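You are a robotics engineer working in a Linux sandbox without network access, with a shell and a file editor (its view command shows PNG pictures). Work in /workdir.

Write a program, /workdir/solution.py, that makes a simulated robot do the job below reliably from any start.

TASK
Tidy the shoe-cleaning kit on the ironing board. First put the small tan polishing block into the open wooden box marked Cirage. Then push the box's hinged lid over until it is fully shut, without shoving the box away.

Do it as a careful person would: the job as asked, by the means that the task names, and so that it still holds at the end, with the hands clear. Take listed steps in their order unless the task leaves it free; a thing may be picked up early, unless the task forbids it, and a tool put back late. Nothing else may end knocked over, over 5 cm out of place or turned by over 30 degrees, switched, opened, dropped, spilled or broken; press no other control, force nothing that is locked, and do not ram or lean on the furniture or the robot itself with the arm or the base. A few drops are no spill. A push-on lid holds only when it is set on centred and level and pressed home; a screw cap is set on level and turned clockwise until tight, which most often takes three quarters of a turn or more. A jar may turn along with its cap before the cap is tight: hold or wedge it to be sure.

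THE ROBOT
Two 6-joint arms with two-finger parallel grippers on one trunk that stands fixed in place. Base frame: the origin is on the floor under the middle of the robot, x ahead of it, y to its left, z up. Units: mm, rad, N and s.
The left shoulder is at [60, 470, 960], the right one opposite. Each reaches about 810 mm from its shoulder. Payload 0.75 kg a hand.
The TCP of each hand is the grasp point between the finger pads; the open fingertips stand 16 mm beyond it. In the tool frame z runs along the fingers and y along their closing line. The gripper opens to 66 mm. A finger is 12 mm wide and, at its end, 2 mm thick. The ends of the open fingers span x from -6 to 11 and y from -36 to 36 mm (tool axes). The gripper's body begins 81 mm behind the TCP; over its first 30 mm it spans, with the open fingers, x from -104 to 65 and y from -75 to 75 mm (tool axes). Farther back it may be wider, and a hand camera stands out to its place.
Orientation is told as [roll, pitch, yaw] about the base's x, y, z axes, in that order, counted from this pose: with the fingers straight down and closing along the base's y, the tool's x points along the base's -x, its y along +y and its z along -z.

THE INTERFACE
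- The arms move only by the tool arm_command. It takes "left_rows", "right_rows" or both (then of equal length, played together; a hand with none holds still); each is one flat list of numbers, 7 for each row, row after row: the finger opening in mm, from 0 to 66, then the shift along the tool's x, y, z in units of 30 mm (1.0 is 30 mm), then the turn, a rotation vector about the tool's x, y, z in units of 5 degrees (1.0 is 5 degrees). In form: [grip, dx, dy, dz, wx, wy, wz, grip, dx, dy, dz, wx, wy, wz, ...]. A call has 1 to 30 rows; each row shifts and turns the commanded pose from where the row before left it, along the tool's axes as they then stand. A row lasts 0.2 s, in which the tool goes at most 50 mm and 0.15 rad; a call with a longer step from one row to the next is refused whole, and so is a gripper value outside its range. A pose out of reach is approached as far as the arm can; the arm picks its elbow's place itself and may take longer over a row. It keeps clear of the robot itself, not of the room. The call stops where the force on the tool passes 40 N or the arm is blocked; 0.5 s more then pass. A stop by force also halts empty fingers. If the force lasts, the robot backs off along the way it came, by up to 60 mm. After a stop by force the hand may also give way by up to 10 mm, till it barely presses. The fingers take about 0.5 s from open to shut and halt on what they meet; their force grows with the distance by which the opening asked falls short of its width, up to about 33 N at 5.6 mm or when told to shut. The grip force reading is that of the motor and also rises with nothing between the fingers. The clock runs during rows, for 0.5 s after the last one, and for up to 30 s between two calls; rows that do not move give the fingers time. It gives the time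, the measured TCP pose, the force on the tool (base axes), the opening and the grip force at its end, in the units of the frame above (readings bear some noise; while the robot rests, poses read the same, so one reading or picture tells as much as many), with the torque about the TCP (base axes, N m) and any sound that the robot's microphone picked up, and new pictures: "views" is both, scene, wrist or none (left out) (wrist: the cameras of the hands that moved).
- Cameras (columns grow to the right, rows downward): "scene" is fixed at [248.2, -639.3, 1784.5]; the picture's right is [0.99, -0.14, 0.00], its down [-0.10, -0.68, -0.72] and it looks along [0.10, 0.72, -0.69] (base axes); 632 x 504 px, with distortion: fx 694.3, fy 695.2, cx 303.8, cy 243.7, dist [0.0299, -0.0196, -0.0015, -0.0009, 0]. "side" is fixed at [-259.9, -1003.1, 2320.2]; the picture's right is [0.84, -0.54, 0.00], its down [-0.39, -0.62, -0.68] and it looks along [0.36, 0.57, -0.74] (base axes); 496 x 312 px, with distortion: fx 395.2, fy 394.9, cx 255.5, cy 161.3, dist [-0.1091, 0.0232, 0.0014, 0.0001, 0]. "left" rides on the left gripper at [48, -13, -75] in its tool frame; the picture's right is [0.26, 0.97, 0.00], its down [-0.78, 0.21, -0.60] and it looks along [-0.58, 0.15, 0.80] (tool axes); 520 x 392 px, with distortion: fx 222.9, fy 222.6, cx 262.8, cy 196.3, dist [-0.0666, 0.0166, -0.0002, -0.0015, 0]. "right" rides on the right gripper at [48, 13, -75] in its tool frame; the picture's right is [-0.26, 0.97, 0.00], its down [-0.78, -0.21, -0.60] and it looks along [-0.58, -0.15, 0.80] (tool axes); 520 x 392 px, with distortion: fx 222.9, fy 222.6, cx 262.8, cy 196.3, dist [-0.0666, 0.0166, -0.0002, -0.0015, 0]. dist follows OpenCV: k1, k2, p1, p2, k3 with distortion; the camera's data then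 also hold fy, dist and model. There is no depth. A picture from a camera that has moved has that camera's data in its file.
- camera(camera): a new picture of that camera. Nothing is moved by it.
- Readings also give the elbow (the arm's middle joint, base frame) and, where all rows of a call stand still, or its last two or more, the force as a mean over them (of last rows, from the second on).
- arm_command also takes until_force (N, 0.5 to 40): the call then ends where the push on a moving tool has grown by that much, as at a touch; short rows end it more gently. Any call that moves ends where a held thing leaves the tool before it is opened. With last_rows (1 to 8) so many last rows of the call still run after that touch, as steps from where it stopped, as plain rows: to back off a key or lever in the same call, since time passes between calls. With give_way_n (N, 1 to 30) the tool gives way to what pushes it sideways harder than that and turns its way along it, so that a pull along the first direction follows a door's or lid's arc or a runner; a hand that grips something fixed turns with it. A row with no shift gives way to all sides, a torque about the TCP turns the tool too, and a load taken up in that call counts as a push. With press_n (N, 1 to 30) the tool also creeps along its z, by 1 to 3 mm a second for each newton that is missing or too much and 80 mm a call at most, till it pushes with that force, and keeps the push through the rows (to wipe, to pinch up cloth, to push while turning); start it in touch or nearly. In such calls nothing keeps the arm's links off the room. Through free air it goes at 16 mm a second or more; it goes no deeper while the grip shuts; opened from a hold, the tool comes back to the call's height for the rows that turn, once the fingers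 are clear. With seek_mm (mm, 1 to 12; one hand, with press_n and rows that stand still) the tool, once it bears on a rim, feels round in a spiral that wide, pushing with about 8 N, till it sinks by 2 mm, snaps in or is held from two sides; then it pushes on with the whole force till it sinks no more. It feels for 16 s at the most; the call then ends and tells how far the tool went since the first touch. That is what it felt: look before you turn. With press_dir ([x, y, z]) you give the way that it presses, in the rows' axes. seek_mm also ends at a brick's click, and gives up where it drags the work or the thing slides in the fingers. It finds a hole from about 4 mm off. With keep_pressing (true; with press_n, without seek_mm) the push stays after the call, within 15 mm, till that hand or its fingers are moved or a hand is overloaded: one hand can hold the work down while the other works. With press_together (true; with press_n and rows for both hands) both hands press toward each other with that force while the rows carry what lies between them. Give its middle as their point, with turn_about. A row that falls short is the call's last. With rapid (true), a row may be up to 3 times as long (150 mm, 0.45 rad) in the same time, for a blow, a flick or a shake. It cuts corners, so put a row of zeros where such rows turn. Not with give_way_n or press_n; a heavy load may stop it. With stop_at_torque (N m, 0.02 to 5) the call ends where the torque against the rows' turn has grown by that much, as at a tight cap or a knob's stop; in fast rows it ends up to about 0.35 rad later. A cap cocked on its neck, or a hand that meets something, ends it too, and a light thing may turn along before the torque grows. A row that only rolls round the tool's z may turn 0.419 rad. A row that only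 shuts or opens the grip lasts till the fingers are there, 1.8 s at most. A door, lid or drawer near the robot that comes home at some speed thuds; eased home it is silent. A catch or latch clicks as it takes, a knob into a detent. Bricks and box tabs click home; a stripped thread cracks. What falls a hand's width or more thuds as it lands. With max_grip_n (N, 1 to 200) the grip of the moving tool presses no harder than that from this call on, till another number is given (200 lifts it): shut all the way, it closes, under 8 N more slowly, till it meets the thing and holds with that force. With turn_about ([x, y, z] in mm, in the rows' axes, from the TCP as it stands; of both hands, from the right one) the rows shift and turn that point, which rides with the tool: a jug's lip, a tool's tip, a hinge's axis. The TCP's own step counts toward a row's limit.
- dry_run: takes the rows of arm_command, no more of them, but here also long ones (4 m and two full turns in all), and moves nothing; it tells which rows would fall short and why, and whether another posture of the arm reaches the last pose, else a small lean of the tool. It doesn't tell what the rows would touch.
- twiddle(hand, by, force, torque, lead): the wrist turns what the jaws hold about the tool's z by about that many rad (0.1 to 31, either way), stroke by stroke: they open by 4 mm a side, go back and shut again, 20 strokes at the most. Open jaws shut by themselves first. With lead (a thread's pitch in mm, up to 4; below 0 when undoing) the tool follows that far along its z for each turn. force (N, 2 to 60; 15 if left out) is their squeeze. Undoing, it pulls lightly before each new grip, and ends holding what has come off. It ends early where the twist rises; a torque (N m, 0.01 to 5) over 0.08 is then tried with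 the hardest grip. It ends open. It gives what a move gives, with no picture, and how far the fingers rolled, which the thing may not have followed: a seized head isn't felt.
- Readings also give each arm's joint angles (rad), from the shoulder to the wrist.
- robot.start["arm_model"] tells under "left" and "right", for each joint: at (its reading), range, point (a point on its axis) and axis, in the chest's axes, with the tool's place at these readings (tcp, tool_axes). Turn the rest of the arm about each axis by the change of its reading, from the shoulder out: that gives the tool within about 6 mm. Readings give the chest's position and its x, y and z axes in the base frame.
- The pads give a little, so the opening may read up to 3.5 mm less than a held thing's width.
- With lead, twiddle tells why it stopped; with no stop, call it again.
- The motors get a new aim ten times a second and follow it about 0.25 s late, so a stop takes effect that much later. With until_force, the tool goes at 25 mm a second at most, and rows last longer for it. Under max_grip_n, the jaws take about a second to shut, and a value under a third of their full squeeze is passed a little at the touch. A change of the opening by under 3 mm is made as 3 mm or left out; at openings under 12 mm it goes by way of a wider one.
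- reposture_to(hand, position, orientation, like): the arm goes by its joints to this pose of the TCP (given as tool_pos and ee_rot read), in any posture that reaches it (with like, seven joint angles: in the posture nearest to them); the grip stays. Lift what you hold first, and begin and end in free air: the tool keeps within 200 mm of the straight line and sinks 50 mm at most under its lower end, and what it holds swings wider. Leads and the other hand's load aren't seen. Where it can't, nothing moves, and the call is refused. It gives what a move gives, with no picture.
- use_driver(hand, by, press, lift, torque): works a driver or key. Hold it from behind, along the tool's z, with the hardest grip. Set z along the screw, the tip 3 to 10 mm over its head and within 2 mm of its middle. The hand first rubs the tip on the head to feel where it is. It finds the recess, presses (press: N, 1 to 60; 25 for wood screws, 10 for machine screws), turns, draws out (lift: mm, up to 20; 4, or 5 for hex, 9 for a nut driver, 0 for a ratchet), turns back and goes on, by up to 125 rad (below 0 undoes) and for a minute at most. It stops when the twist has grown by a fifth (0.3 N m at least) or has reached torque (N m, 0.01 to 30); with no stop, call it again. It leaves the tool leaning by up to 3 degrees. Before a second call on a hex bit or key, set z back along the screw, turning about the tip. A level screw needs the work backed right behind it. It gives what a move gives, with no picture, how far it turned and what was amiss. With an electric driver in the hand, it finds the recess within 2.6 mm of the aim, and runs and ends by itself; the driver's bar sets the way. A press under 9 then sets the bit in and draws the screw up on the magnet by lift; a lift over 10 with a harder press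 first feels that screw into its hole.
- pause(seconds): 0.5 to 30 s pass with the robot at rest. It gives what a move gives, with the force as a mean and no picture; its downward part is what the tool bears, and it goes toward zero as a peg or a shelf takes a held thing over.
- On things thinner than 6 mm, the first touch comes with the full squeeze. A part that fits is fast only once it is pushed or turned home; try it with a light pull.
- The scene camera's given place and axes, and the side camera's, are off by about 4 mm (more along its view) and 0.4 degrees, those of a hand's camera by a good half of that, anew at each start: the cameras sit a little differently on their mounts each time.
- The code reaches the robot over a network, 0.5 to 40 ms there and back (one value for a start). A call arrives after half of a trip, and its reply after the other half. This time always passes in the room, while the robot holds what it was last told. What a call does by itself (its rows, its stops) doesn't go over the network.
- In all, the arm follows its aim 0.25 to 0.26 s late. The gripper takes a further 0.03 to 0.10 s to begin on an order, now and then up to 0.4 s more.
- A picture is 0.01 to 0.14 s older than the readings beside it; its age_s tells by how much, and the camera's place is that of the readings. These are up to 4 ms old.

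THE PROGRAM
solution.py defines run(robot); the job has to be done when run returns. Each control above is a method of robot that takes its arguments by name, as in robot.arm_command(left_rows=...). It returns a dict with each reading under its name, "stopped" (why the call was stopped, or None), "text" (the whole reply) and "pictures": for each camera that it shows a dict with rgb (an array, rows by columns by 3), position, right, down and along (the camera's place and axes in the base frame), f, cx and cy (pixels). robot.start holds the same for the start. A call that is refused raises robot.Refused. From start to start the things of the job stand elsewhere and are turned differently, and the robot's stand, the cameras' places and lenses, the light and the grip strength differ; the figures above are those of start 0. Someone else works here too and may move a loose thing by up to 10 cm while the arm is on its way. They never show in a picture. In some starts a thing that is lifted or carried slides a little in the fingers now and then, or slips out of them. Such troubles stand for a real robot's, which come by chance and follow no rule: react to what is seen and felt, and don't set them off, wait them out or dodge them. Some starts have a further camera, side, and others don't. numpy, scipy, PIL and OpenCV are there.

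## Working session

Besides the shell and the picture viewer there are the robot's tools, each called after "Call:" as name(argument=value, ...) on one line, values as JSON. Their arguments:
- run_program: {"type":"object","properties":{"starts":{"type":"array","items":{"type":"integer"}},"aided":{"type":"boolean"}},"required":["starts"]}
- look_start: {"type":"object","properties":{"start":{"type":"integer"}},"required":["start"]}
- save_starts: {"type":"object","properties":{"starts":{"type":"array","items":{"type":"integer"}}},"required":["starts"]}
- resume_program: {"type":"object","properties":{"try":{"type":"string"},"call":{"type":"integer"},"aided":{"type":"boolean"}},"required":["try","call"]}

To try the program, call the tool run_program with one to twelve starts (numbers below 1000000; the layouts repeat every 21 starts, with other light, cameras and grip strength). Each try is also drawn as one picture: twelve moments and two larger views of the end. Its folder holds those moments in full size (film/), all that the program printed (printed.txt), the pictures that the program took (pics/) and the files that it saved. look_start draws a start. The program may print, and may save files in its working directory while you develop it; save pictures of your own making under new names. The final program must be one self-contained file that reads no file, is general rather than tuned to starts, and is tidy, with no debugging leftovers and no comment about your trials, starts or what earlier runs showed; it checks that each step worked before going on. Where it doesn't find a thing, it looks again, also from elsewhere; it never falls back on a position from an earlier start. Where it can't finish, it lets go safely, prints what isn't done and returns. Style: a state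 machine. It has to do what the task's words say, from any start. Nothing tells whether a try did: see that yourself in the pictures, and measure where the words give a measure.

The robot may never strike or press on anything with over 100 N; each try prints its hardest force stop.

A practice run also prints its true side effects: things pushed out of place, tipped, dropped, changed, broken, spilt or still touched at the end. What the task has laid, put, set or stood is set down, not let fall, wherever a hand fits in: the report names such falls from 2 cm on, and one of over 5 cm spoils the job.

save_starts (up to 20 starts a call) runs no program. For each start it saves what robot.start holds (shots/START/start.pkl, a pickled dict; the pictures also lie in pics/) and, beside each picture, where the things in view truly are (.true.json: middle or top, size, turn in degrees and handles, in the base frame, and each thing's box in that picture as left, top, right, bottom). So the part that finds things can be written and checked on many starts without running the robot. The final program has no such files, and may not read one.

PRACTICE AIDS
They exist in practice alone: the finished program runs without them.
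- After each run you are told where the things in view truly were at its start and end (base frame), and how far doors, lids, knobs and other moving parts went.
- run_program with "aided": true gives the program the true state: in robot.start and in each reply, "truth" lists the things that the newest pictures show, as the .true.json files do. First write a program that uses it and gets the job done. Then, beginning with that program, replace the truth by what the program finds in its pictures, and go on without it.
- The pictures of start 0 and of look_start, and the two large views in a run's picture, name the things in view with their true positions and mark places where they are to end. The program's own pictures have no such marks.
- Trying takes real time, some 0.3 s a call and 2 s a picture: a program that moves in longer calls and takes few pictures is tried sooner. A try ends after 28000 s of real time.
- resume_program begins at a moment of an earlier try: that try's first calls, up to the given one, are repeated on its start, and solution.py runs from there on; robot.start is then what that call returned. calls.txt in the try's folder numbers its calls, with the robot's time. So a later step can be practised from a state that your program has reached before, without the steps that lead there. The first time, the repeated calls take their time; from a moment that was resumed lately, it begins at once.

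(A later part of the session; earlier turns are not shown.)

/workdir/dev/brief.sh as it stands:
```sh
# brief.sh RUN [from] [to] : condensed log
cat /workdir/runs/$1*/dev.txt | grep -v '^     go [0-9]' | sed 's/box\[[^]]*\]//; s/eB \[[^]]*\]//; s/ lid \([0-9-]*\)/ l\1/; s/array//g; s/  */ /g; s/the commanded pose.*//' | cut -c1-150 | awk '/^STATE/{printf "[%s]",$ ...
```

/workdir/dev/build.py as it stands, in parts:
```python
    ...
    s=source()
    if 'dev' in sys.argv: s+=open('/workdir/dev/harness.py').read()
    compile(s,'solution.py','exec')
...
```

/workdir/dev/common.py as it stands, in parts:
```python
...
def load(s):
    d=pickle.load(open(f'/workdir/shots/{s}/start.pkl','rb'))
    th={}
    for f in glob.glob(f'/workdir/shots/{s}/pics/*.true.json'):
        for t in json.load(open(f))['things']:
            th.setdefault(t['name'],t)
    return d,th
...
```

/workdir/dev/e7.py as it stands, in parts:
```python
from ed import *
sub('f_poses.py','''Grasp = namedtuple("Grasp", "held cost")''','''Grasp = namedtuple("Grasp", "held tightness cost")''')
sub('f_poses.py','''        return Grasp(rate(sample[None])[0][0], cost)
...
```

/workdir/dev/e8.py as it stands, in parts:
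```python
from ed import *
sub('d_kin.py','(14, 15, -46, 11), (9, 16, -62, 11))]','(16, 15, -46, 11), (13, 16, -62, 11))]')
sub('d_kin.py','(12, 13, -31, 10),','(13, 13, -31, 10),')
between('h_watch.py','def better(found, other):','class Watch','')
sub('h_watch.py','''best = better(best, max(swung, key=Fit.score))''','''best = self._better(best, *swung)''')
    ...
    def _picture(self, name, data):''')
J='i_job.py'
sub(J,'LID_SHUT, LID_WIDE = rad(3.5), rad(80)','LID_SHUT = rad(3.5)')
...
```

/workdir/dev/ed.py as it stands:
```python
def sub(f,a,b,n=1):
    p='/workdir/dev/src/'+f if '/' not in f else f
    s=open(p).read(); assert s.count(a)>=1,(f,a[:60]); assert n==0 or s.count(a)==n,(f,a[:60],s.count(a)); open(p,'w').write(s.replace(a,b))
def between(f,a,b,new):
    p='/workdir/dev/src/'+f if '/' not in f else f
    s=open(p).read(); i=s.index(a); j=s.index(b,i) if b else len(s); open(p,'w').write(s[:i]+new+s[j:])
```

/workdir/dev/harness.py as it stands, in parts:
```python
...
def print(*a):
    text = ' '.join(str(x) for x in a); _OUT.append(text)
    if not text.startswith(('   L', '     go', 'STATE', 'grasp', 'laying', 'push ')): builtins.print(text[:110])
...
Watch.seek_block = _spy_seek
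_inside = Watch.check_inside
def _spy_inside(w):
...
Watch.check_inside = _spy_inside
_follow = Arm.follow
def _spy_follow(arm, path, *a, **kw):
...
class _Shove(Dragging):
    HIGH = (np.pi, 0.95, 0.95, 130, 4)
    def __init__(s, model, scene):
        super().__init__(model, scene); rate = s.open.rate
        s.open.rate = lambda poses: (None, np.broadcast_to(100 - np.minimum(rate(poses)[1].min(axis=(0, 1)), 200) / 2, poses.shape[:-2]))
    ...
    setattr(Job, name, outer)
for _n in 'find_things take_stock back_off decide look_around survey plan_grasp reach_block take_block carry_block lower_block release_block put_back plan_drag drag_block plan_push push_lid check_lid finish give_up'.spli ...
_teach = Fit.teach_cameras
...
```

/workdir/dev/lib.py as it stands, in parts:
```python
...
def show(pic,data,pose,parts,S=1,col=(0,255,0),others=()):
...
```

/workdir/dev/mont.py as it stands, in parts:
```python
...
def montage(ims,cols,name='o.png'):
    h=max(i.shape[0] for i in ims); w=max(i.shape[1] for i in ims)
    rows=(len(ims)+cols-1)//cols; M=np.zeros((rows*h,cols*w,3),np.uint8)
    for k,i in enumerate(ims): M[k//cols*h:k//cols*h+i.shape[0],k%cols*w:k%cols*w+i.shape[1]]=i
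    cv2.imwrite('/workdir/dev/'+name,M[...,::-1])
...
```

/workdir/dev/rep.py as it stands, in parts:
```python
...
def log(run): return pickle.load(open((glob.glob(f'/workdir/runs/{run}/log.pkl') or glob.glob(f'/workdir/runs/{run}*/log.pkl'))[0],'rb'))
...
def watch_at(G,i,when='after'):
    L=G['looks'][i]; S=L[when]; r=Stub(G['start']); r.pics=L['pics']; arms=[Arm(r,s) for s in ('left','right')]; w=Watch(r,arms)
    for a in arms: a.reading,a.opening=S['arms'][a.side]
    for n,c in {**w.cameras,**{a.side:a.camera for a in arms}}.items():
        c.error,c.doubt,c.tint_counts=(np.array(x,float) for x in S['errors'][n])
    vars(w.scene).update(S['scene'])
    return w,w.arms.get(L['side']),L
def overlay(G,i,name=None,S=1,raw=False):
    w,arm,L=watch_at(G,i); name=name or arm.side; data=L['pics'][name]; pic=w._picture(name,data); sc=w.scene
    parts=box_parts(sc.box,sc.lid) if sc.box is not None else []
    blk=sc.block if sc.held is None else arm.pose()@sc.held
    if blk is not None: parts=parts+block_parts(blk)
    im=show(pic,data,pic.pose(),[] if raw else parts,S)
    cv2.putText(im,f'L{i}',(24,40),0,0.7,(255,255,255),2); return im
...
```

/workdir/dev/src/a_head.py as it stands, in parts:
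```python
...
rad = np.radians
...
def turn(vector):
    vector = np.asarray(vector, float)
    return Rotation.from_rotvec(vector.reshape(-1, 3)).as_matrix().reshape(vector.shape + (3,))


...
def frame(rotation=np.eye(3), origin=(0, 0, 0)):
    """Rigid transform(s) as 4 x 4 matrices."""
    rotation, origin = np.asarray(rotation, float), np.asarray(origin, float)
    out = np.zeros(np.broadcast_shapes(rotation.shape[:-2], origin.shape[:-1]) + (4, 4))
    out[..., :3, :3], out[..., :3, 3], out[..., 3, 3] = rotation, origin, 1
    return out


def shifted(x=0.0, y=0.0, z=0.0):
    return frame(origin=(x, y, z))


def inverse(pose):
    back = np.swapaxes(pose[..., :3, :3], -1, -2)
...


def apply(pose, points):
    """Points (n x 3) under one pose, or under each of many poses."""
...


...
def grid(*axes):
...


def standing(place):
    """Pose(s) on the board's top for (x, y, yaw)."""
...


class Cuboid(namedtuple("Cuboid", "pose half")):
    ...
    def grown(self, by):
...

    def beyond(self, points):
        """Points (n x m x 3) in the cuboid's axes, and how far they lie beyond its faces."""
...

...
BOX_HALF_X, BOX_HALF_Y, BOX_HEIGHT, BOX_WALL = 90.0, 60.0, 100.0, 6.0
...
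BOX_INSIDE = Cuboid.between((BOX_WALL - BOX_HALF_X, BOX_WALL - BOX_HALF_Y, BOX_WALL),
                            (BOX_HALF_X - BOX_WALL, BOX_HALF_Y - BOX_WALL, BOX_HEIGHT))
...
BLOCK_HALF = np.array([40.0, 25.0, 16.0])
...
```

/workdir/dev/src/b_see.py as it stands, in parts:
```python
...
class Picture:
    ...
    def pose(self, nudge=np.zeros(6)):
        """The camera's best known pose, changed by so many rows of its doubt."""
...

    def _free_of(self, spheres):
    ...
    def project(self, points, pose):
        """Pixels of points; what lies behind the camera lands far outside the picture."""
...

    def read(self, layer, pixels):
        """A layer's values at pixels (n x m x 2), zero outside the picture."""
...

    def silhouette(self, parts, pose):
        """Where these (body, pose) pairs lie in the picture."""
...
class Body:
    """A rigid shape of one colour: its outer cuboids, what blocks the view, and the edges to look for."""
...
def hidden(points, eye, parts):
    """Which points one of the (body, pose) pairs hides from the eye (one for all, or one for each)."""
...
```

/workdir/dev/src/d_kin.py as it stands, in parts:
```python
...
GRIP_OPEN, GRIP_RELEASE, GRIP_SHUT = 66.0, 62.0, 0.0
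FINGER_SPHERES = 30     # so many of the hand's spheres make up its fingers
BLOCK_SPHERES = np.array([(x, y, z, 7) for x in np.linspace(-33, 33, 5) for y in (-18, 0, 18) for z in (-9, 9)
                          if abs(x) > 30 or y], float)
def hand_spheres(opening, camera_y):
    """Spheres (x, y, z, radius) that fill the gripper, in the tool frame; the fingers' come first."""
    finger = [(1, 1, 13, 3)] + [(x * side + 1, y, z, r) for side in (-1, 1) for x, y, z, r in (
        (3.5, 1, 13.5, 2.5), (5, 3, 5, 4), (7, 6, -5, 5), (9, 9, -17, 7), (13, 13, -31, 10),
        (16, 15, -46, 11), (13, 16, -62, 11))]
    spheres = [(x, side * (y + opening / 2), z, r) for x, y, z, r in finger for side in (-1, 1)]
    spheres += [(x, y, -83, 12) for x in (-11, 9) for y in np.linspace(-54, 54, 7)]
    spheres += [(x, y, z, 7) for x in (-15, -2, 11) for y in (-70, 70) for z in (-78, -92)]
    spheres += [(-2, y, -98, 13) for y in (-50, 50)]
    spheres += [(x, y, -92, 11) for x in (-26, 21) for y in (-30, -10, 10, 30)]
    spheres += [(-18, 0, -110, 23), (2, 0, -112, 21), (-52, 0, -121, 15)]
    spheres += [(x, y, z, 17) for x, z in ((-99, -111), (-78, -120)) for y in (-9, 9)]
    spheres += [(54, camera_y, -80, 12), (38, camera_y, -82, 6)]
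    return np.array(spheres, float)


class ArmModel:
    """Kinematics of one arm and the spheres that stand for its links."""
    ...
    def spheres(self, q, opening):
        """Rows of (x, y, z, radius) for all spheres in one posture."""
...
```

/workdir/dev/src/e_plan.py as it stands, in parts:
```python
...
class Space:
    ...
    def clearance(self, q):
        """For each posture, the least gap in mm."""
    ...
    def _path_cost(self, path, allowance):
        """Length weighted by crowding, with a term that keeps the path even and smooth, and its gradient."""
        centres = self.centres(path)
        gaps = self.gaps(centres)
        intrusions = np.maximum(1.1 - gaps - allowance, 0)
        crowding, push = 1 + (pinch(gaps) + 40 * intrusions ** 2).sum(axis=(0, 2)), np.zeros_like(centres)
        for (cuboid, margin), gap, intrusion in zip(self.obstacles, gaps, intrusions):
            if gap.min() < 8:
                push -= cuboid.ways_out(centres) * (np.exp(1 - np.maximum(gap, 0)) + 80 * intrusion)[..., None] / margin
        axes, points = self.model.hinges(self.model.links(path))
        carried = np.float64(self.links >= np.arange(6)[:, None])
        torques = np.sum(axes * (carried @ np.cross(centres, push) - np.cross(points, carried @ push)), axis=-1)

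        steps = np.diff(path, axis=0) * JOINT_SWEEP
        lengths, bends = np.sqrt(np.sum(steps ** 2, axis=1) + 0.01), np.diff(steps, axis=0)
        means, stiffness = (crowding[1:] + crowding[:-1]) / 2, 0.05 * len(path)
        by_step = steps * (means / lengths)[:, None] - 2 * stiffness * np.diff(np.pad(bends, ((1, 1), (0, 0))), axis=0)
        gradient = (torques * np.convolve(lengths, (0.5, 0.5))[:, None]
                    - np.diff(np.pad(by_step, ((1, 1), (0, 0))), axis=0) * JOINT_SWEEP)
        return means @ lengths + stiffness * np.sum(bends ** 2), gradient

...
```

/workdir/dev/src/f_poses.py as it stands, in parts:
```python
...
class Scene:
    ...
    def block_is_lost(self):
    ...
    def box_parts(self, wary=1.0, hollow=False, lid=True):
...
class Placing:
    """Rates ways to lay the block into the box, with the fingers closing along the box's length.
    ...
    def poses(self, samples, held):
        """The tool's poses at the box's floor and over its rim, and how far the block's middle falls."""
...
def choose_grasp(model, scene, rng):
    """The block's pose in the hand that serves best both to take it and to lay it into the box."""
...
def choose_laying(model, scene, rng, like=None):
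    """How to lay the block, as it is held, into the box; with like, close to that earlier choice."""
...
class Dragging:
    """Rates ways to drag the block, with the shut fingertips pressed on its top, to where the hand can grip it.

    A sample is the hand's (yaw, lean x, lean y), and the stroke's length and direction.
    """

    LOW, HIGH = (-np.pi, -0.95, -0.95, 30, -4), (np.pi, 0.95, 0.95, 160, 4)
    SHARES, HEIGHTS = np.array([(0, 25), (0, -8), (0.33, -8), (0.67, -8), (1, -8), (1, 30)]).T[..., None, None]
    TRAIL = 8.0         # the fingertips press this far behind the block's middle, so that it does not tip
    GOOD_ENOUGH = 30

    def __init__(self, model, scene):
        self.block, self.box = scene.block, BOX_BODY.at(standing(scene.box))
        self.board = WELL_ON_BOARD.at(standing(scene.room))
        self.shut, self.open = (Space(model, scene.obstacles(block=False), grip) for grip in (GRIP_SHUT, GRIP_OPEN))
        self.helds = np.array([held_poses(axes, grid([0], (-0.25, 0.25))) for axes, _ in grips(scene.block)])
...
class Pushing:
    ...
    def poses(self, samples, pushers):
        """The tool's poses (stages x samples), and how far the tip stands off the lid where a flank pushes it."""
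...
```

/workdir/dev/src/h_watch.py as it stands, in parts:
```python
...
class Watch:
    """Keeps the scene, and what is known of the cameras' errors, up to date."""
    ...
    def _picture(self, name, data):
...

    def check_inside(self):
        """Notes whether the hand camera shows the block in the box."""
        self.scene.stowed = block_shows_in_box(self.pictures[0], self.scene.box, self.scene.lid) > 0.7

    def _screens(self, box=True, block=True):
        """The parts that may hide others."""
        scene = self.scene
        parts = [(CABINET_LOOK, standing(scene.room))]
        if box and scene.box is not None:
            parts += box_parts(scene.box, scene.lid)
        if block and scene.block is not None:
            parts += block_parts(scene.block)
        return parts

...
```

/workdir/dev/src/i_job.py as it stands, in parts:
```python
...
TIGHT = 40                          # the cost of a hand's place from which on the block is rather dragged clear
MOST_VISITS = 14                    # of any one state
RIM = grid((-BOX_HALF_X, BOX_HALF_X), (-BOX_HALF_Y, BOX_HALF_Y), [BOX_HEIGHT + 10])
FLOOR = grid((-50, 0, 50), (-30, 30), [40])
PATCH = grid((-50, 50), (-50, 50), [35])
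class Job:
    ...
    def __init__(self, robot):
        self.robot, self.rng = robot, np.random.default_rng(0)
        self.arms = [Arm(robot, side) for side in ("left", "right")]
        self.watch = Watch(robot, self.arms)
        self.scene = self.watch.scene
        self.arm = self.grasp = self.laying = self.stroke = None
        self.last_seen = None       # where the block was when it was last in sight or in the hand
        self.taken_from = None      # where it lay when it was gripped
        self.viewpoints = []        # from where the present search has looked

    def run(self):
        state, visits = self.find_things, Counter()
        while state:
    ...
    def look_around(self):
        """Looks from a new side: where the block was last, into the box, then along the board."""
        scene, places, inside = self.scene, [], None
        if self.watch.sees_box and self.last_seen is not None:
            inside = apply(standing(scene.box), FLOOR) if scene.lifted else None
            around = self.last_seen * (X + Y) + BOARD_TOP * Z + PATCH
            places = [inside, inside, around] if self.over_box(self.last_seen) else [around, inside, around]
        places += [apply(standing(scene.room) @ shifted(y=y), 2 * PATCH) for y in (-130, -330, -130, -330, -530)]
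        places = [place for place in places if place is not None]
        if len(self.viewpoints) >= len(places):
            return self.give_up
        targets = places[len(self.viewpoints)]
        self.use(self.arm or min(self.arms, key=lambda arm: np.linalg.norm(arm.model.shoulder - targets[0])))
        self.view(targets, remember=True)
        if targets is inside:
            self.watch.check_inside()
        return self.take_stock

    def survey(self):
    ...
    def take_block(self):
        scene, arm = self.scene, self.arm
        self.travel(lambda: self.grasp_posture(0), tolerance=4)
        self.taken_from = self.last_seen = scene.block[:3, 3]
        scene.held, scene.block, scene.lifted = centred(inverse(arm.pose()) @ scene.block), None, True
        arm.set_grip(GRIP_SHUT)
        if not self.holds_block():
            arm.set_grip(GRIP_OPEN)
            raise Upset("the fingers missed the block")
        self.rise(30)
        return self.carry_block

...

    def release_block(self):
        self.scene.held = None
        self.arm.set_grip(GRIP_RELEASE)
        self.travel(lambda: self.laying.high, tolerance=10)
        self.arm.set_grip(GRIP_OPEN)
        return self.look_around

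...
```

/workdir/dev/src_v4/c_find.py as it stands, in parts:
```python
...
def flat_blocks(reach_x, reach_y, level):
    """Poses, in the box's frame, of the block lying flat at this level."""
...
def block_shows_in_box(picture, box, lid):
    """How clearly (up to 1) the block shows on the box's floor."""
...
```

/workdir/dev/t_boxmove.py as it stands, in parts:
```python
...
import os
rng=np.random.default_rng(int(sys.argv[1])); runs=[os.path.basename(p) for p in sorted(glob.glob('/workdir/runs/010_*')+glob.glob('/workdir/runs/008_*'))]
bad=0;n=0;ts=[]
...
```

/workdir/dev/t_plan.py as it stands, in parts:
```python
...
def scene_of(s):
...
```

```bash
cd /workdir/dev; bash brief.sh 013_start220 3 14; echo ...; grep -n "inside\|seek" /workdir/runs/013_start220/dev.txt | cut -c1-120; echo; bash brief.sh 013_start230 3 22; cat > t_x.py <<'EOF'
from rep import *
for r in ('013_start216','013_start220','013_start230'):
    G=log(r); prev=None; out=r
    for i,L in enumerate(G['looks'][:16]):
        k=L['truth'].get('felt polishing block')
        if k and (k['centre'],k['yaw'])!=prev: out+=f" | L{i} {L['state']} {k['centre']} {k['yaw']}"; prev=(k['centre'],k['yaw'])
    print(out[:700])
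EOF
OMP_NUM_THREADS=1 python t_x.py
```

```text
[survey] L1 c3 t12 l100 blk[25:29/37:40] tl 100 eK [ 0.7 -2.3 0. ] tilt 0/0 d 15.2 F 26
[decide][plan_grasp]shove 5 [-0.7 0.1 -0.8 54.9 0.5]
grasp left 12 tight 2
[drag_block] L2 c7 t22 l101 blk[62:73/37:40] tl 100 eK [ 0.8 -2.2 0. ] tilt 0/0 d 2.6 F 10
 L3 c10 t26 l100 blk[49:58/28:31] tl 100 eK [ 2.2 -1.2 0. ] tilt 0/0 d 2.1 F 8
 L4 c13 t27 l100 blk[49:59/28:30] tl 100 eK [ 2.3 -1.1 0. ] tilt 0/0 d 1.3 F 28
[take_stock] L5 c16 t32 l100 tl 100 d 1.1 F 10
 go seek: stowed False block (([434.6, -5.2, 895. ]), ([0., 0., 1.])) None
[back_off] L6 c19 t35 l100 blk[33:35/34:36] tl 100 eK [ 1.5 -1.6 0. ] tilt 0/0 d 1.5 F 9
 L7 c22 t39 l100 blk[65:74/37:40] tl 100 eK [ 0.8 -1. 0. ] tilt 0/0 d 1.3 F 15
[take_stock] L8 c25 t41 l100 blk[66:74/37:40] tl 100 eK [ 0.3 -0.8 0. ] tilt 0/0 d 0.5 F 16
[decide][plan_grasp]grasp left 13 tight 2
...
23:     go seek: stowed False block (array([434.6,  -5.2, 895. ]), array([0., 0., 1.])) None
52:     go seek: stowed False block (array([433.5,  -1.3, 895. ]), array([0., 0., 1.])) None
91:     go inside 0.69
94:     go seek: stowed False block False None
101:     go inside 0.68
104:     go seek: stowed False block False None
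113:     go seek: stowed False block False None
120:     go seek: stowed False block False None
127:     go seek: stowed False block False None
134:     go seek: stowed False block False None
143:     go seek: stowed False block False None
152:     go seek: stowed False block False None

[survey] L1 c3 t33 l100 tl 100 eK [-0.6 -1.8 0. ] tilt 0/0 d 6.7 F 8
 L2 c6 t36 l100 blk[38:41/0:0] tl 100 eK [ 0.5 -1.2 0. ] tilt 0/0 d 2.8 F 8
[decide][plan_grasp]shove 5 [-2.4 -0.1 -0.6 30. -0. ]
grasp left 53 tight 2
[drag_block] L3 c10 t45 l100 blk[36:39/27:29] tl 100 eK [ 1.6 -1.7 0. ] tilt 0/0 d 2.9 F 15
 L4 c13 t49 l100 blk[40:49/27:28] tl 100 eK [ 0.7 -0.5 0. ] tilt 0/0 d 2.3 F 16
[take_stock] L5 c16 t53 l100 tl 100 d 1.2 F 8
 go seek: stowed False block (([315.2, 30.1, 895. ]), ([0., 0., 1.])) None
[back_off] L6 c19 t56 l100 blk[49:54/41:43] tl 100 eK [-0.1 -1.3 0. ] tilt 0/0 d 1.1 F 8
 L7 c22 t58 l101 blk[43:47/41:43] tl 100 eK [ 0.5 -1.6 0. ] tilt 0/0 d 3.4 F 8
[take_stock] L8 c25 t60 l101 blk[51:55/41:43] tl 100 eK [ 0.3 -1.5 0. ] tilt 0/0 d 0.4 F 9
[decide][plan_grasp]grasp left 55 tight 3
[reach_block] L9 c28 t92 l101 blk[50:54/41:43] tl 100 eK [ 0.7 -1.2 0. ] tilt 0/0 d 1.5 F 7
 L10 c31 t99 l101 blk[22:23/14:15] tl 100 eK [-2.9 -1.9 0. ] tilt 0/0 d 2.3 F 6
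 L11 c34 t101 l101 blk[52:58/8:9] tl 100 eK [-1.2 -0.8 0. ] tilt 0/0 d 3.5 F 11
 L12 c37 t105 l101 blk[58:65/0:0] tl 100 eK [-2.4 -0.8 0. ] tilt 0/0 d 1.1 F 10
[take_block] L13 c40 t107 l101 blk[51:59/0:0] tl 100 eK [-1.9 -0.5 0. ] tilt 0/0 d 1.0 F 6
 L14 c44 t111 l101 tl 100 eK [-1.3 -0.1 0.5] tilt 0/0 held [15.5 2. 13.1] w 49.2 d 0.7 F 11
[carry_block] L15 c47 t133 l101 tl 100 eK [-1. 0.2 -0.6] tilt 13/13 held [15.9 2.6 13.4] w 49.2 d 0.8 F 9
 L16 c50 t147 l101 tl 100 eK [-0.7 -0.1 -1. ] tilt 27/27 held [15.4 2.8 15.2] w 49.2 d 0.7 F 8
013_start216 | L0 find_things [334.0, 128.0, 895.0] -38.0 | L5 drag_block [371.0, 68.0, 895.0] -38.0 | L14 take_block [371.0, 68.0, 921.0] -37.0 | L15 carry_block [423.0, 37.0, 948.0] -20.0
013_start220 | L0 find_things [437.0, -8.0, 895.0] 136.0 | L5 take_stock [438.0, -9.0, 895.0] 136.0 | L12 take_block [438.0, -9.0, 905.0] 136.0 | L13 put_back [438.0, -5.0, 895.0] 118.0
013_start230 | L0 find_things [307.0, 27.0, 895.0] 108.0 | L5 take_stock [319.0, 28.0, 895.0] 109.0 | L14 take_block [316.0, 27.0, 924.0] 109.0 | L15 carry_block [302.0, -12.0, 998.0] 112.0
```

```bash
cd /workdir/dev; cat t_in4.py; grep -n -B1 "go inside" /workdir/runs/013_start220/dev.txt | cut -c1-30; cat > t_x.py <<'EOF'
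from rep import *
G=log('013_start220'); txt=open('/workdir/runs/013_start220/dev.txt').read().split('\n')
import re
idx=[int(re.findall(r'L(\d+) ',txt[i-1])[0]) for i,l in enumerate(txt) if 'go inside' in l]
montage([overlay(G,i,raw=True) for i in idx+[4]],3)
w,arm,L=watch_at(G,4)
for kw,d in G['moves']:
    if 25<d['t']<33:
        rows=np.array(kw['left_rows']).reshape(-1,7); print(d['t'],len(rows),d['left_tool_pos'],d['left_force'],d['left_grip_width'])
        if len(rows)>8:
            P=arm.pose()
            for r in rows: P=P@frame(turn(r[4:]*rad(5)),r[1:4]*30); print((P@shifted(z=16))[:3,3]-w.scene.block[:3,3],end=' ')
            print()
print('tip at start',(arm.pose()@shifted(z=16))[:3,3]-w.scene.block[:3,3], arm.pose()[:3,:3])
EOF
OMP_NUM_THREADS=1 python t_x.py
```

```text
from rep import *
import os
runs=[os.path.basename(p) for p in sorted(glob.glob('/workdir/runs/00[678]_*')) if os.path.exists(p+'/log.pkl')]
rows=[]
for r in runs:
    G=log(r)
    for i,L in enumerate(G['looks'][:50]):
        if not i or L['after']['scene']['lid']<1.5 or L['after']['scene']['held'] is not None: continue
        w,arm,L=watch_at(G,i); sc=w.scene
        pic=w._picture(arm.side,L['pics'][arm.side]); pose=pic.pose()
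        pts=apply(standing(sc.box),grid(np.linspace(-65,65,9),np.linspace(-35,35,5),[36]))
        vis=(pic.read(pic.seen,pic.project(pts,pose)[None])[0]>.99)&~hidden(pts,pose[:3,3],box_parts(sc.box,sc.lid))
        if vis.mean()<0.2: continue
        k=apply(inverse(standing(sc.box)),[L['truth']['felt polishing block']['centre']])[0]
        inside=abs(k[0])<80 and abs(k[1])<50 and k[2]<60
        if L['after']['scene']['stowed'] and r!='008_start108': inside=True
        rows.append((r[3:].replace('_start',''),i,int(inside),vis.mean(),block_shows_in_box(pic,sc.box,sc.lid),np.linalg.norm(pose[:3,3]-pts.mean(0))))
pickle.dump(rows,open('in4.pkl','wb'))
for lab in (0,1):
    print('inside',lab)
    print(' | '.join('%s L%d v%.1f s%.2f d%.0f'%(r[0],r[1],*r[3:]) for r in sorted(rows,key=lambda r:-r[4]*(1-2*lab)) if r[2]==lab)[:2600])
90-   L29 c93 t118 box[93:126/
91:     go inside 0.69
--
100-   L32 c101 t127 box[140:1
101:     go inside 0.68
26.1 4 [415.4, -18.9, 950.0] [0.9, -4.8, 6.1] 0.0
27.4 2 [416.0, -18.8, 945.4] [-10.3, 26.0, -1.4] 0.0
32.2 19 [466.7, 4.0, 948.4] [-1.5, 2.0, -9.9] 0.0
[-9.6 -1.2 32.5] [-9.6 -0.9 22.7] [-9.8 -0.4 13. ] [-9.9  0.3  3.4] [-2.7  3.   8.3] [ 3.9  4.8 14.6] [10.8  7.  20.2] [19.7 11.  20.3] [28.4 14.8 19.2] [35.8 17.7 14. ] [42.6 20.9  8.4] [43.6 20.8 16.1] [43.9 20.4 25.3] [44.4 19.4 34.4] [44.8 18.7 43.8] [45.  18.3 53.6] [45.1 18.1 63.4] [45.  18.1 73.3] [45.  18.1 73.3] 
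tip at start [-8.5 -2.7 41.5] [[-0.6  0.4  0.7]
 [ 0.6  0.8  0.1]
 [-0.5  0.5 -0.7]]
```

View /workdir/dev/o.png

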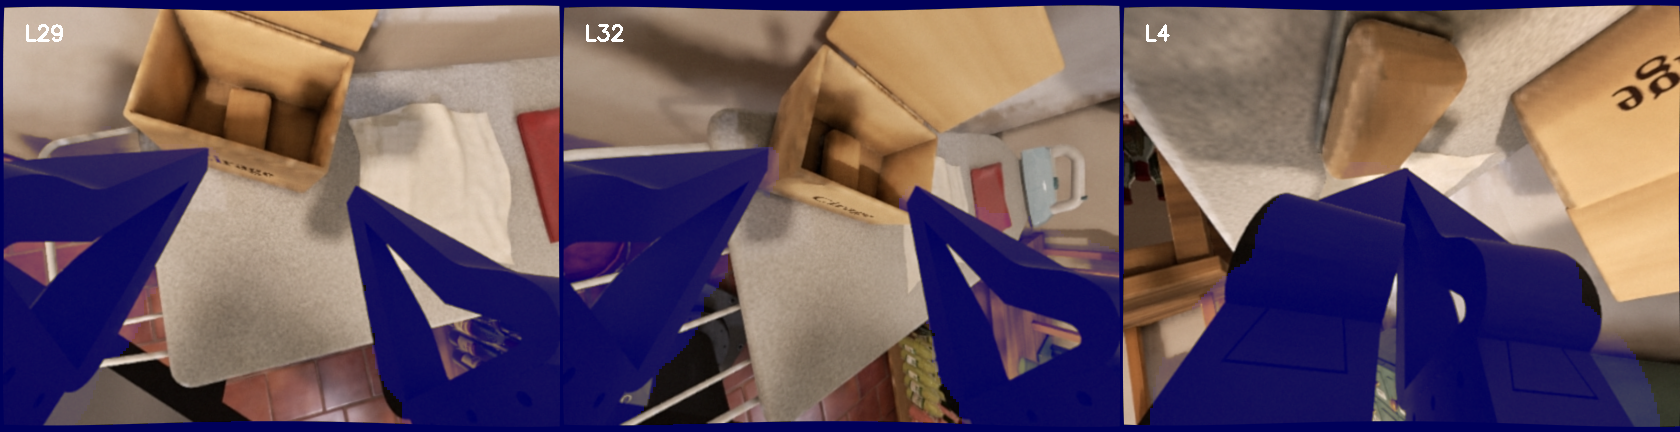

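```bash
cd /workdir/dev; cat > t_x.py <<'EOF'
from rep import *
G=log('013_start220')
kw,d=G['moves'][5]; print(d.keys()); print(d['text'][:900])
ims=[]
for run,i in (('013_start220',4),('013_start230',4),('013_start230',15)):
    G=log(run); w,arm,L=watch_at(G,i); data=L['pics'][arm.side]; pic=w._picture(arm.side,data); pic.seen[:]=1
    free=pic._free_of(arm.spheres()[:30]); im=show(pic,data,pic.pose(),[],1); im=np.uint8(255*(im/255.)**0.6)
    im[cv2.Canny(np.uint8(free*255),50,100)>0]=(0,255,0); ims.append(im)
montage(ims,3)
EOF
OMP_NUM_THREADS=1 python t_x.py
```

```text
dict_keys(['stopped', 'text', 't', 'left_tool_pos', 'left_ee_rot', 'left_force', 'left_torque', 'left_grip_width', 'left_grip_force', 'left_joint angles', 'left_elbow', 'right_tool_pos', 'right_ee_rot', 'right_force', 'right_torque', 'right_grip_width', 'right_grip_force', 'right_joint angles', 'right_elbow', "left joints allow a turn about the tool's z of", 'chest position', 'chest axes'])
t: 32.2
left_tool_pos: [466.7, 4.0, 948.4]
left_ee_rot: [0.606, -0.583, -0.801]
left_force: [-1.5, 2.0, -9.9]
left_torque: [-0.22, -0.18, -0.3]
left_grip_width: 0.0
left_grip_force: 24.2
left_joint angles: [1.072, 0.766, 0.0, 0.97, -0.815, 1.166, 0.698]
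left_elbow: [180.0, 249.8, 1135.0]
right_tool_pos: [300.1, -470.0, 1158.5]
right_ee_rot: [-0.002, 0.005, -0.002]
right_force: [-0.4, -1.0, 0.3]
right_torque: [0.02, -0.02, 0.01]
right_grip_width: 66.1
right_grip_force: 0.0
right_joint angles: [0.002, -0.337, 0.0, 1.585, -0.002, 1.901, 0.002]
right_elbow: [17.1, -470.1, 1263.0]
left joints allow a turn about the tool's z of: [3.665, -2.269]
chest position: [-0.0, 0.0, 960.0]
chest axes: [[1.0, 0.0, 0.0], [0.0, 1.0, 0.0], [0.0, 0.0, 1.0]]
```

View /workdir/dev/o.png

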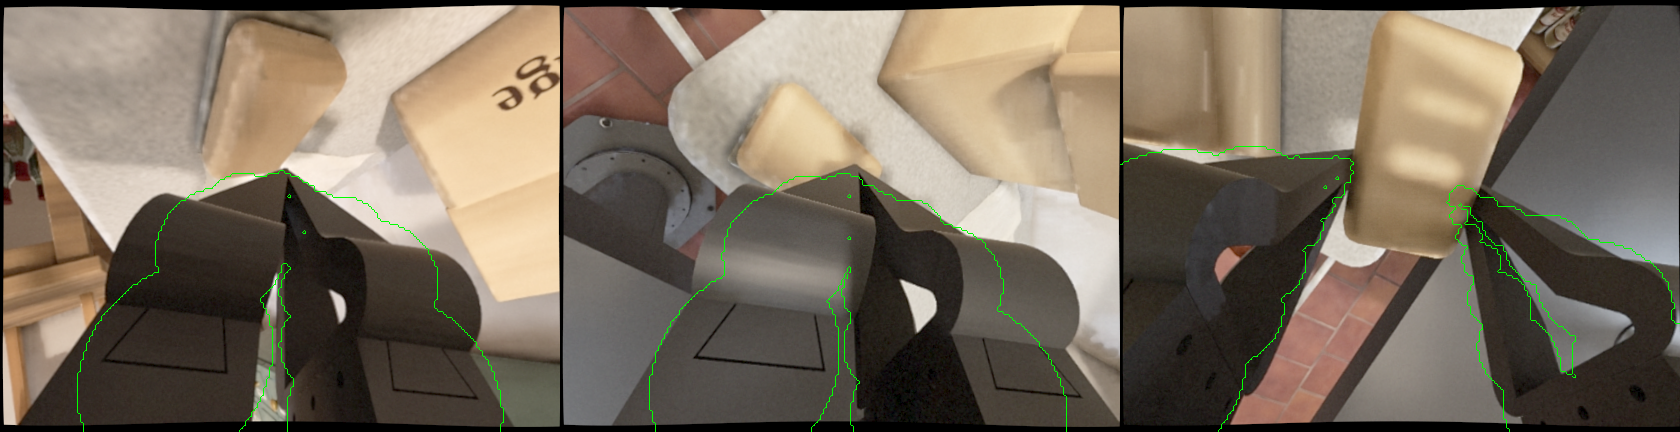

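```bash
cd /workdir/dev; cat > t_x.py <<'EOF'
from rep import *
G=log('013_start220'); w,arm,L=watch_at(G,4); data=L['pics'][arm.side]; pic=w._picture(arm.side,data)
M=inverse(arm.pose())@pic.pose(); print('cam',M[:3,3])
def ray(u,v): return M[:3,:3]@np.r_[(np.array([u,v])-pic.centre)/pic.focal,1]
def at_y(u,v,y): r=ray(u,v); return M[:3,3]+r*(y-M[1,3])/r[1]
print('inner face of far finger'); 
for p in [(322,236),(340,238),(358,252),(366,280),(366,310),(360,335)]: print(at_y(*p,1))
for Yo in (20,23,26):
    print('Y',Yo,'near',[at_y(*p,-Yo)[[0,2]].round().tolist() for p in [(165,195),(140,205),(122,228),(108,270),(106,298)]],'far',[at_y(*p,Yo)[[0,2]].round().tolist() for p in [(425,244),(455,258),(475,288),(481,320),(476,346)]])
    print('   base plate near',[at_y(*p,-Yo)[[0,2]].round().tolist() for p in [(100,305),(60,365),(22,424)]],'far',[at_y(*p,Yo)[[0,2]].round().tolist() for p in [(480,352),(510,385),(545,424)]])
EOF
OMP_NUM_THREADS=1 python t_x.py
```

```text
cam [ 47.8 -12.2 -75.3]
inner face of far finger
[ 24.6   1.  -46.4]
[ 29.4   1.  -52.1]
[ 32.    1.  -57.1]
[ 31.6   1.  -60.8]
[ 30.1   1.  -63.2]
[ 27.9   1.  -64.6]
Y 20 near [[35.0, -57.0], [36.0, -62.0], [36.0, -64.0], [34.0, -66.0], [32.0, -67.0]] far [[27.0, -46.0], [30.0, -52.0], [29.0, -57.0], [27.0, -60.0], [24.0, -62.0]]
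   base plate near [[32.0, -67.0], [32.0, -71.0], [32.0, -73.0]] far [[24.0, -63.0], [25.0, -67.0], [26.0, -70.0]]
Y 23 near [[29.0, -51.0], [32.0, -56.0], [31.0, -60.0], [29.0, -62.0], [26.0, -64.0]] far [[25.0, -43.0], [28.0, -49.0], [28.0, -55.0], [25.0, -59.0], [22.0, -61.0]]
   base plate near [[27.0, -64.0], [26.0, -69.0], [26.0, -72.0]] far [[22.0, -62.0], [23.0, -66.0], [24.0, -70.0]]
Y 26 near [[24.0, -44.0], [27.0, -51.0], [27.0, -55.0], [24.0, -59.0], [20.0, -60.0]] far [[23.0, -40.0], [26.0, -47.0], [26.0, -53.0], [23.0, -57.0], [20.0, -60.0]]
   base plate near [[21.0, -61.0], [20.0, -67.0], [20.0, -71.0]] far [[20.0, -61.0], [21.0, -65.0], [22.0, -69.0]]
```

```bash
cd /workdir/dev; cat > e9.py <<'EOF'
from ed import *
between('d_kin.py','FINGER_SPHERES = 30','BLOCK_SPHERES','''FINGER = [(1, 1, 13, 3)] + [(x * side + 1, y, z, radius) for side in (-1, 1) for x, y, z, radius in (
    (3.5, 1, 13.5, 2.5), (5, 3, 5, 4), (7, 6, -5, 5), (9, 9, -17, 7), (13, 13, -31, 10),
    (17, 18, -50, 11), (17, 8, -51, 9), (14, 17, -66, 10))]
FINGER_SPHERES = 2 * len(FINGER)
''')
between('d_kin.py','    finger = [(1, 1, 13, 3)]','    spheres += [(x, y, -83','''    spheres = [(x, side * (y + opening / 2), z, radius) for x, y, z, radius in FINGER for side in (-1, 1)]
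''')
sub('f_poses.py','np.array([(0, 25), (0, -8), (0.33, -8), (0.67, -8), (1, -8), (1, 30)])','np.array([(0, 25), (0, -20), (0.33, -20), (0.67, -20), (1, -20), (1, 30)])')
EOF
python e9.py; cat > t_in5.py <<'EOF'
from rep import *
import os
def clar(picture,box,lid):
    blocks = flat_blocks(58, 28, BOX_WALL)
    blocks = blocks[np.all(BOX_INSIDE.beyond(apply(blocks, grid((-36, 36), (-21, 21), [0])))[1] < 0, axis=(1, 2))]
    pose, rim = picture.pose(), Cuboid(shifted(z=BOX_HEIGHT), BOX_INSIDE.half * (X + Y))
    opening = picture.silhouette([(Body("tan", [rim.grown(0.1)], 6), standing(box))], pose)
    seen = picture.seen * opening * (1 - picture.silhouette(box_parts(box, lid)[1:], pose)); blocks=standing(box)@blocks
    def outline(grown):
        x, y, z = BLOCK_HALF + (grown, grown, -2)
        points = np.vstack([grid(np.linspace(-30, 30, 7), (-y, y), [z]), grid((-x, x), np.linspace(-16, 16, 5), [z])])
        pixels = picture.project(apply(blocks, points), picture.pose())
        return [picture.read(layer, pixels) for layer in (picture.layers["light"], picture.layers["tan"], seen)]
    (light, tan, clear), (outer_light, outer_tan, outer_clear) = outline(-6), outline(3)
    steps = np.maximum(np.tanh((light - outer_light) / 0.25), np.where(outer_tan < 0.5, tan - outer_tan, -1))
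    vis=(np.minimum(clear, outer_clear) > 0.99)
    return [np.max((steps*vis).mean(1)/np.maximum(vis.mean(1),f)) for f in (1,.85,.7)]
runs=[os.path.basename(p) for p in sorted(glob.glob('/workdir/runs/01[0-3]_*')+glob.glob('/workdir/runs/008_*')) if os.path.exists(p+'/log.pkl')][int(sys.argv[1])::2]
rows=[]
for r in runs:
    G=log(r)
    for i,L in enumerate(G['looks'][:50]):
        S=L['after']['scene']
        if not i or S['lid']<1.5 or S['held'] is not None: continue
        w,arm,L=watch_at(G,i); sc=w.scene
        pose=arm.pose()@frame(origin=arm.model.camera)
        pts=apply(standing(sc.box),grid(np.linspace(-65,65,9),np.linspace(-35,35,5),[36]))
        if (~hidden(pts,pose[:3,3],box_parts(sc.box,sc.lid))).mean()<.4: continue
        pic=w._picture(arm.side,L['pics'][arm.side]); pose=pic.pose()
        vis=(pic.read(pic.seen,pic.project(pts,pose)[None])[0]>.99)&~hidden(pts,pose[:3,3],box_parts(sc.box,sc.lid))
        if vis.mean()<0.4: continue
        k=apply(inverse(standing(sc.box)),[L['truth']['felt polishing block']['centre']])[0]
        inside=abs(k[0])<80 and abs(k[1])<50 and k[2]<60 or S['stowed']
        rows.append((r[1:].replace('_start',':'),i,int(inside),vis.mean(),np.linalg.norm(pose[:3,3]-pts.mean(0)),*clar(pic,sc.box,sc.lid)))
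pickle.dump(rows,open('in5_%s.pkl'%sys.argv[1],'wb'))
EOF
export OMP_NUM_THREADS=1; (python t_in5.py 0 & python t_in5.py 1; wait); cat > t_x.py <<'EOF'
import pickle,numpy as np
np.set_printoptions(precision=2,suppress=True,linewidth=200)
R=sum([pickle.load(open(f'in5_{i}.pkl','rb')) for i in (0,1)],[]); A=np.array([r[2:] for r in R])
for lab in (0,1):
  for lo,hi in ((.4,.7),(.7,.9),(.9,1.01)):
    m=(A[:,0]==lab)&(A[:,1]>=lo)&(A[:,1]<hi)&(A[:,2]>170)
    print('inside',lab,'vis',lo,'n',m.sum(),*[np.percentile(A[m,3+k],[0,10,50,90,100]) for k in range(3)])
print([(r[0],r[1],round(r[3],1),round(r[5],2)) for r in sorted(R,key=lambda r:-r[5]) if not r[2]][:8])
EOF
python t_x.py | sed 's/np.float64//g'
```

```text
inside 0 vis 0.4 n 31 [0.16 0.24 0.35 0.53 0.69] [0.19 0.28 0.41 0.6  0.77] [0.23 0.34 0.49 0.72 0.85]
inside 0 vis 0.7 n 2 [0.42 0.44 0.51 0.58 0.6 ] [0.5  0.51 0.55 0.6  0.61] [0.53 0.54 0.57 0.6  0.61]Traceback (most recent call last):
  File "/workdir/dev/t_x.py", line 7, in <module>
    print('inside',lab,'vis',lo,'n',m.sum(),*[np.percentile(A[m,3+k],[0,10,50,90,100]) for k in range(3)])
                                              ~~~~~~~~~~~~~^^^^^^^^^^^^^^^^^^^^^^^^^^^
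    return _quantile_unchecked(
        a, q, axis, out, overwrite_input, method, keepdims, weights)
    return _ureduce(a,
                    func=_quantile_ureduce_func,
    ...<5 lines>...
                    overwrite_input=overwrite_input,
                    method=method)
    r = func(a, **kwargs)
    result = _quantile(arr,
                       quantiles=q,
    ...<2 lines>...
                       out=out,
                       weights=wgt)
    slices_having_nans = np.isnan(arr[-1, ...])
                                  ~~~^^^^^^^^^
IndexError: index -1 is out of bounds for axis 0 with size 0
```

```bash
cd /workdir/dev; sed -i "s/^    print('inside',lab/    m.any() and print('inside',lab/" t_x.py; python t_x.py | sed 's/np.float64//g'
```

```text
inside 0 vis 0.4 n 31 [0.16 0.24 0.35 0.53 0.69] [0.19 0.28 0.41 0.6  0.77] [0.23 0.34 0.49 0.72 0.85]
inside 0 vis 0.7 n 2 [0.42 0.44 0.51 0.58 0.6 ] [0.5  0.51 0.55 0.6  0.61] [0.53 0.54 0.57 0.6  0.61]
inside 1 vis 0.4 n 65 [0.32 0.46 0.63 0.83 1.  ] [0.38 0.52 0.73 0.85 1.  ] [0.41 0.61 0.85 0.98 1.  ]
inside 1 vis 0.7 n 87 [0.33 0.68 0.88 0.99 1.  ] [0.39 0.77 0.94 1.   1.  ] [0.42 0.86 0.97 1.   1.  ]
inside 1 vis 0.9 n 61 [0.78 0.86 0.99 1.   1.  ] [0.79 0.9  0.99 1.   1.  ] [0.79 0.93 0.99 1.   1.  ]
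[('08:108', 17, (0.6), (0.69)), ('08:106', 1, (0.6), (0.65)), ('11:207', 20, (0.9), (0.6)), ('08:105', 1, (0.7), (0.55)), ('10:123', 1, (0.6), (0.53)), ('11:209', 2, (0.7), (0.53)), ('10:125', 2, (0.7), (0.51)), ('11:210', 1, (0.7), (0.49))]
```

```bash
cd /workdir/dev; cat > e10.py <<'EOF'
from ed import *
between('h_watch.py','    def check_inside(self):','    def _screens','''    def clarity_in_box(self):
        """How clearly the hand camera shows the block in the box."""
        return block_shows_in_box(self.pictures[0], self.scene.box, self.scene.lid)

''')
J='i_job.py'
sub(J,'''MOST_VISITS = 14 ''','''CLEAR, FAINT = 0.7, 0.5             # how the block has to show in the box: if it may be elsewhere, and if not
MOST_VISITS = 14 ''')
sub(J,'FLOOR = grid((-50, 0, 50), (-30, 30), [40])','FLOOR = grid((-60, 0, 60), (-40, -25, 25, 40), [38])')
sub(J,'''        self.viewpoints = []        # from where the present search has looked
''','''        self.viewpoints = []        # from where the present search has looked
        self.laid = False           # whether the hand has let go of the block in the box
        self.clarity = 0.0          # how clearly the block has shown in the box since it was last gripped
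''')
sub(J,'''        if len(self.viewpoints) >= len(places):
            return self.give_up
''','''        if len(self.viewpoints) >= len(places):
            return self.end_search
''')
sub(J,'''            self.watch.check_inside()
        return self.take_stock
''','''            self.clarity = max(self.clarity, self.watch.clarity_in_box())
            scene.stowed = self.clarity > (FAINT if self.laid else CLEAR)
        return self.take_stock

    def end_search(self):
        """A block that is nowhere else to be seen need not show as clearly in the box."""
        if self.watch.sees_box and self.scene.block_is_lost() and self.clarity > FAINT:
            self.scene.stowed = True
            return self.decide
        return self.give_up
''')
sub(J,'''        self.taken_from = self.last_seen = scene.block[:3, 3]
''','''        self.taken_from = self.last_seen = scene.block[:3, 3]
        self.laid, self.clarity = False, 0.0
''')
sub(J,'''    def release_block(self):
        self.scene.held = None
''','''    def release_block(self):
        self.scene.held, self.laid = None, True
''')
H='/workdir/dev/harness.py'
between(H,'_inside = Watch.check_inside','_follow = ','''_inside = Watch.clarity_in_box
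def _spy_inside(w):
    c = _inside(w); print('     go inside %.2f' % c); return c
Watch.clarity_in_box = _spy_inside
''')
sub(H,'plan_drag drag_block','end_search plan_drag drag_block')
sub(H,"HIGH = (np.pi, 0.95, 0.95, 130, 4)","LOW, HIGH = (-np.pi, -0.95, -0.95, 55, -4), (np.pi, 0.95, 0.95, 130, 4)")
EOF
python e10.py; python build.py dev; cat > t_cost.py <<'EOF'
from t_plan import *
for s in eval(sys.argv[1]):
    st,scene=scene_of(s); res=[]
    for side in ('left','right'):
        m=ArmModel(st,side); m.side=side
        if np.linalg.norm(scene.box[:2]-m.shoulder[:2])<800: res.append((m,choose_grasp(m,scene,rng)))
    m,g=min(res,key=lambda r:r[1].cost); scene.held=g.held; scene.block=None
    L=choose_laying(m,scene,rng); pl=Placing(m,scene,L.facing); fall=pl.poses(L.sample[None],g.held)[2][0]
    print(s,m.side[0],[round(r[1].cost) for r in res],'tight %.0f lay %.0f fall %.0f gap %.1f elbow %.2f'%(g.tightness,L.cost,fall,pl.space.clearance(L.low[None])[0],L.low[2]),end=' | ',flush=True)
EOF
export OMP_NUM_THREADS=1; (python t_cost.py 'range(0,21,2)' > a.txt 2>&1 &  python t_cost.py 'range(1,21,2)' > b.txt 2>&1; wait); cat a.txt; echo; cat b.txt
```

```text
0 r [645, 24] tight 3 lay 18 fall 13 gap 3.5 elbow 0.77 | 2 r [27898, 14] tight 1 lay 10 fall 11 gap 11.7 elbow 0.96 | 4 r [79, 15] tight 2 lay 12 fall 11 gap 11.2 elbow 0.81 | 6 l [14] tight 2 lay 10 fall 7 gap 10.5 elbow 1.51 | 8 r [709, 13] tight 2 lay 8 fall 8 gap 10.8 elbow 0.87 | 10 l [14] tight 2 lay 9 fall 12 gap 9.4 elbow 0.89 | 12 l [12] tight 2 lay 9 fall 7 gap 11.8 elbow 1.23 | 14 r [34, 19] tight 2 lay 15 fall 12 gap 7.0 elbow 0.76 | 16 l [16, 657] tight 2 lay 11 fall 7 gap 10.7 elbow 0.87 | 18 l [17] tight 1 lay 13 fall 8 gap 11.0 elbow 1.61 | 20 l [66, 88] tight 4 lay 53 fall 18 gap 2.5 elbow 0.52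 | 
1 l [12, 453] tight 2 lay 9 fall 7 gap 11.8 elbow 1.40 | 3 r [325, 12] tight 2 lay 8 fall 7 gap 10.6 elbow 1.35 | 5 r [10709, 16] tight 2 lay 11 fall 8 gap 11.3 elbow 1.02 | 7 r [30155, 14] tight 1 lay 8 fall 8 gap 10.1 elbow 0.87 | 9 l [13, 705] tight 1 lay 9 fall 8 gap 11.0 elbow 1.60 | 11 l [12] tight 2 lay 8 fall 7 gap 11.5 elbow 1.69 | 13 r [698, 23] tight 2 lay 18 fall 11 gap 6.6 elbow 0.73 | 15 l [17] tight 2 lay 12 fall 8 gap 10.6 elbow 1.22 | 17 r [320, 12] tight 2 lay 8 fall 6 gap 11.4 elbow 1.24 | 19 r [296, 13] tight 2 lay 8 fall 8 gap 12.0 elbow 0.98 | 
```

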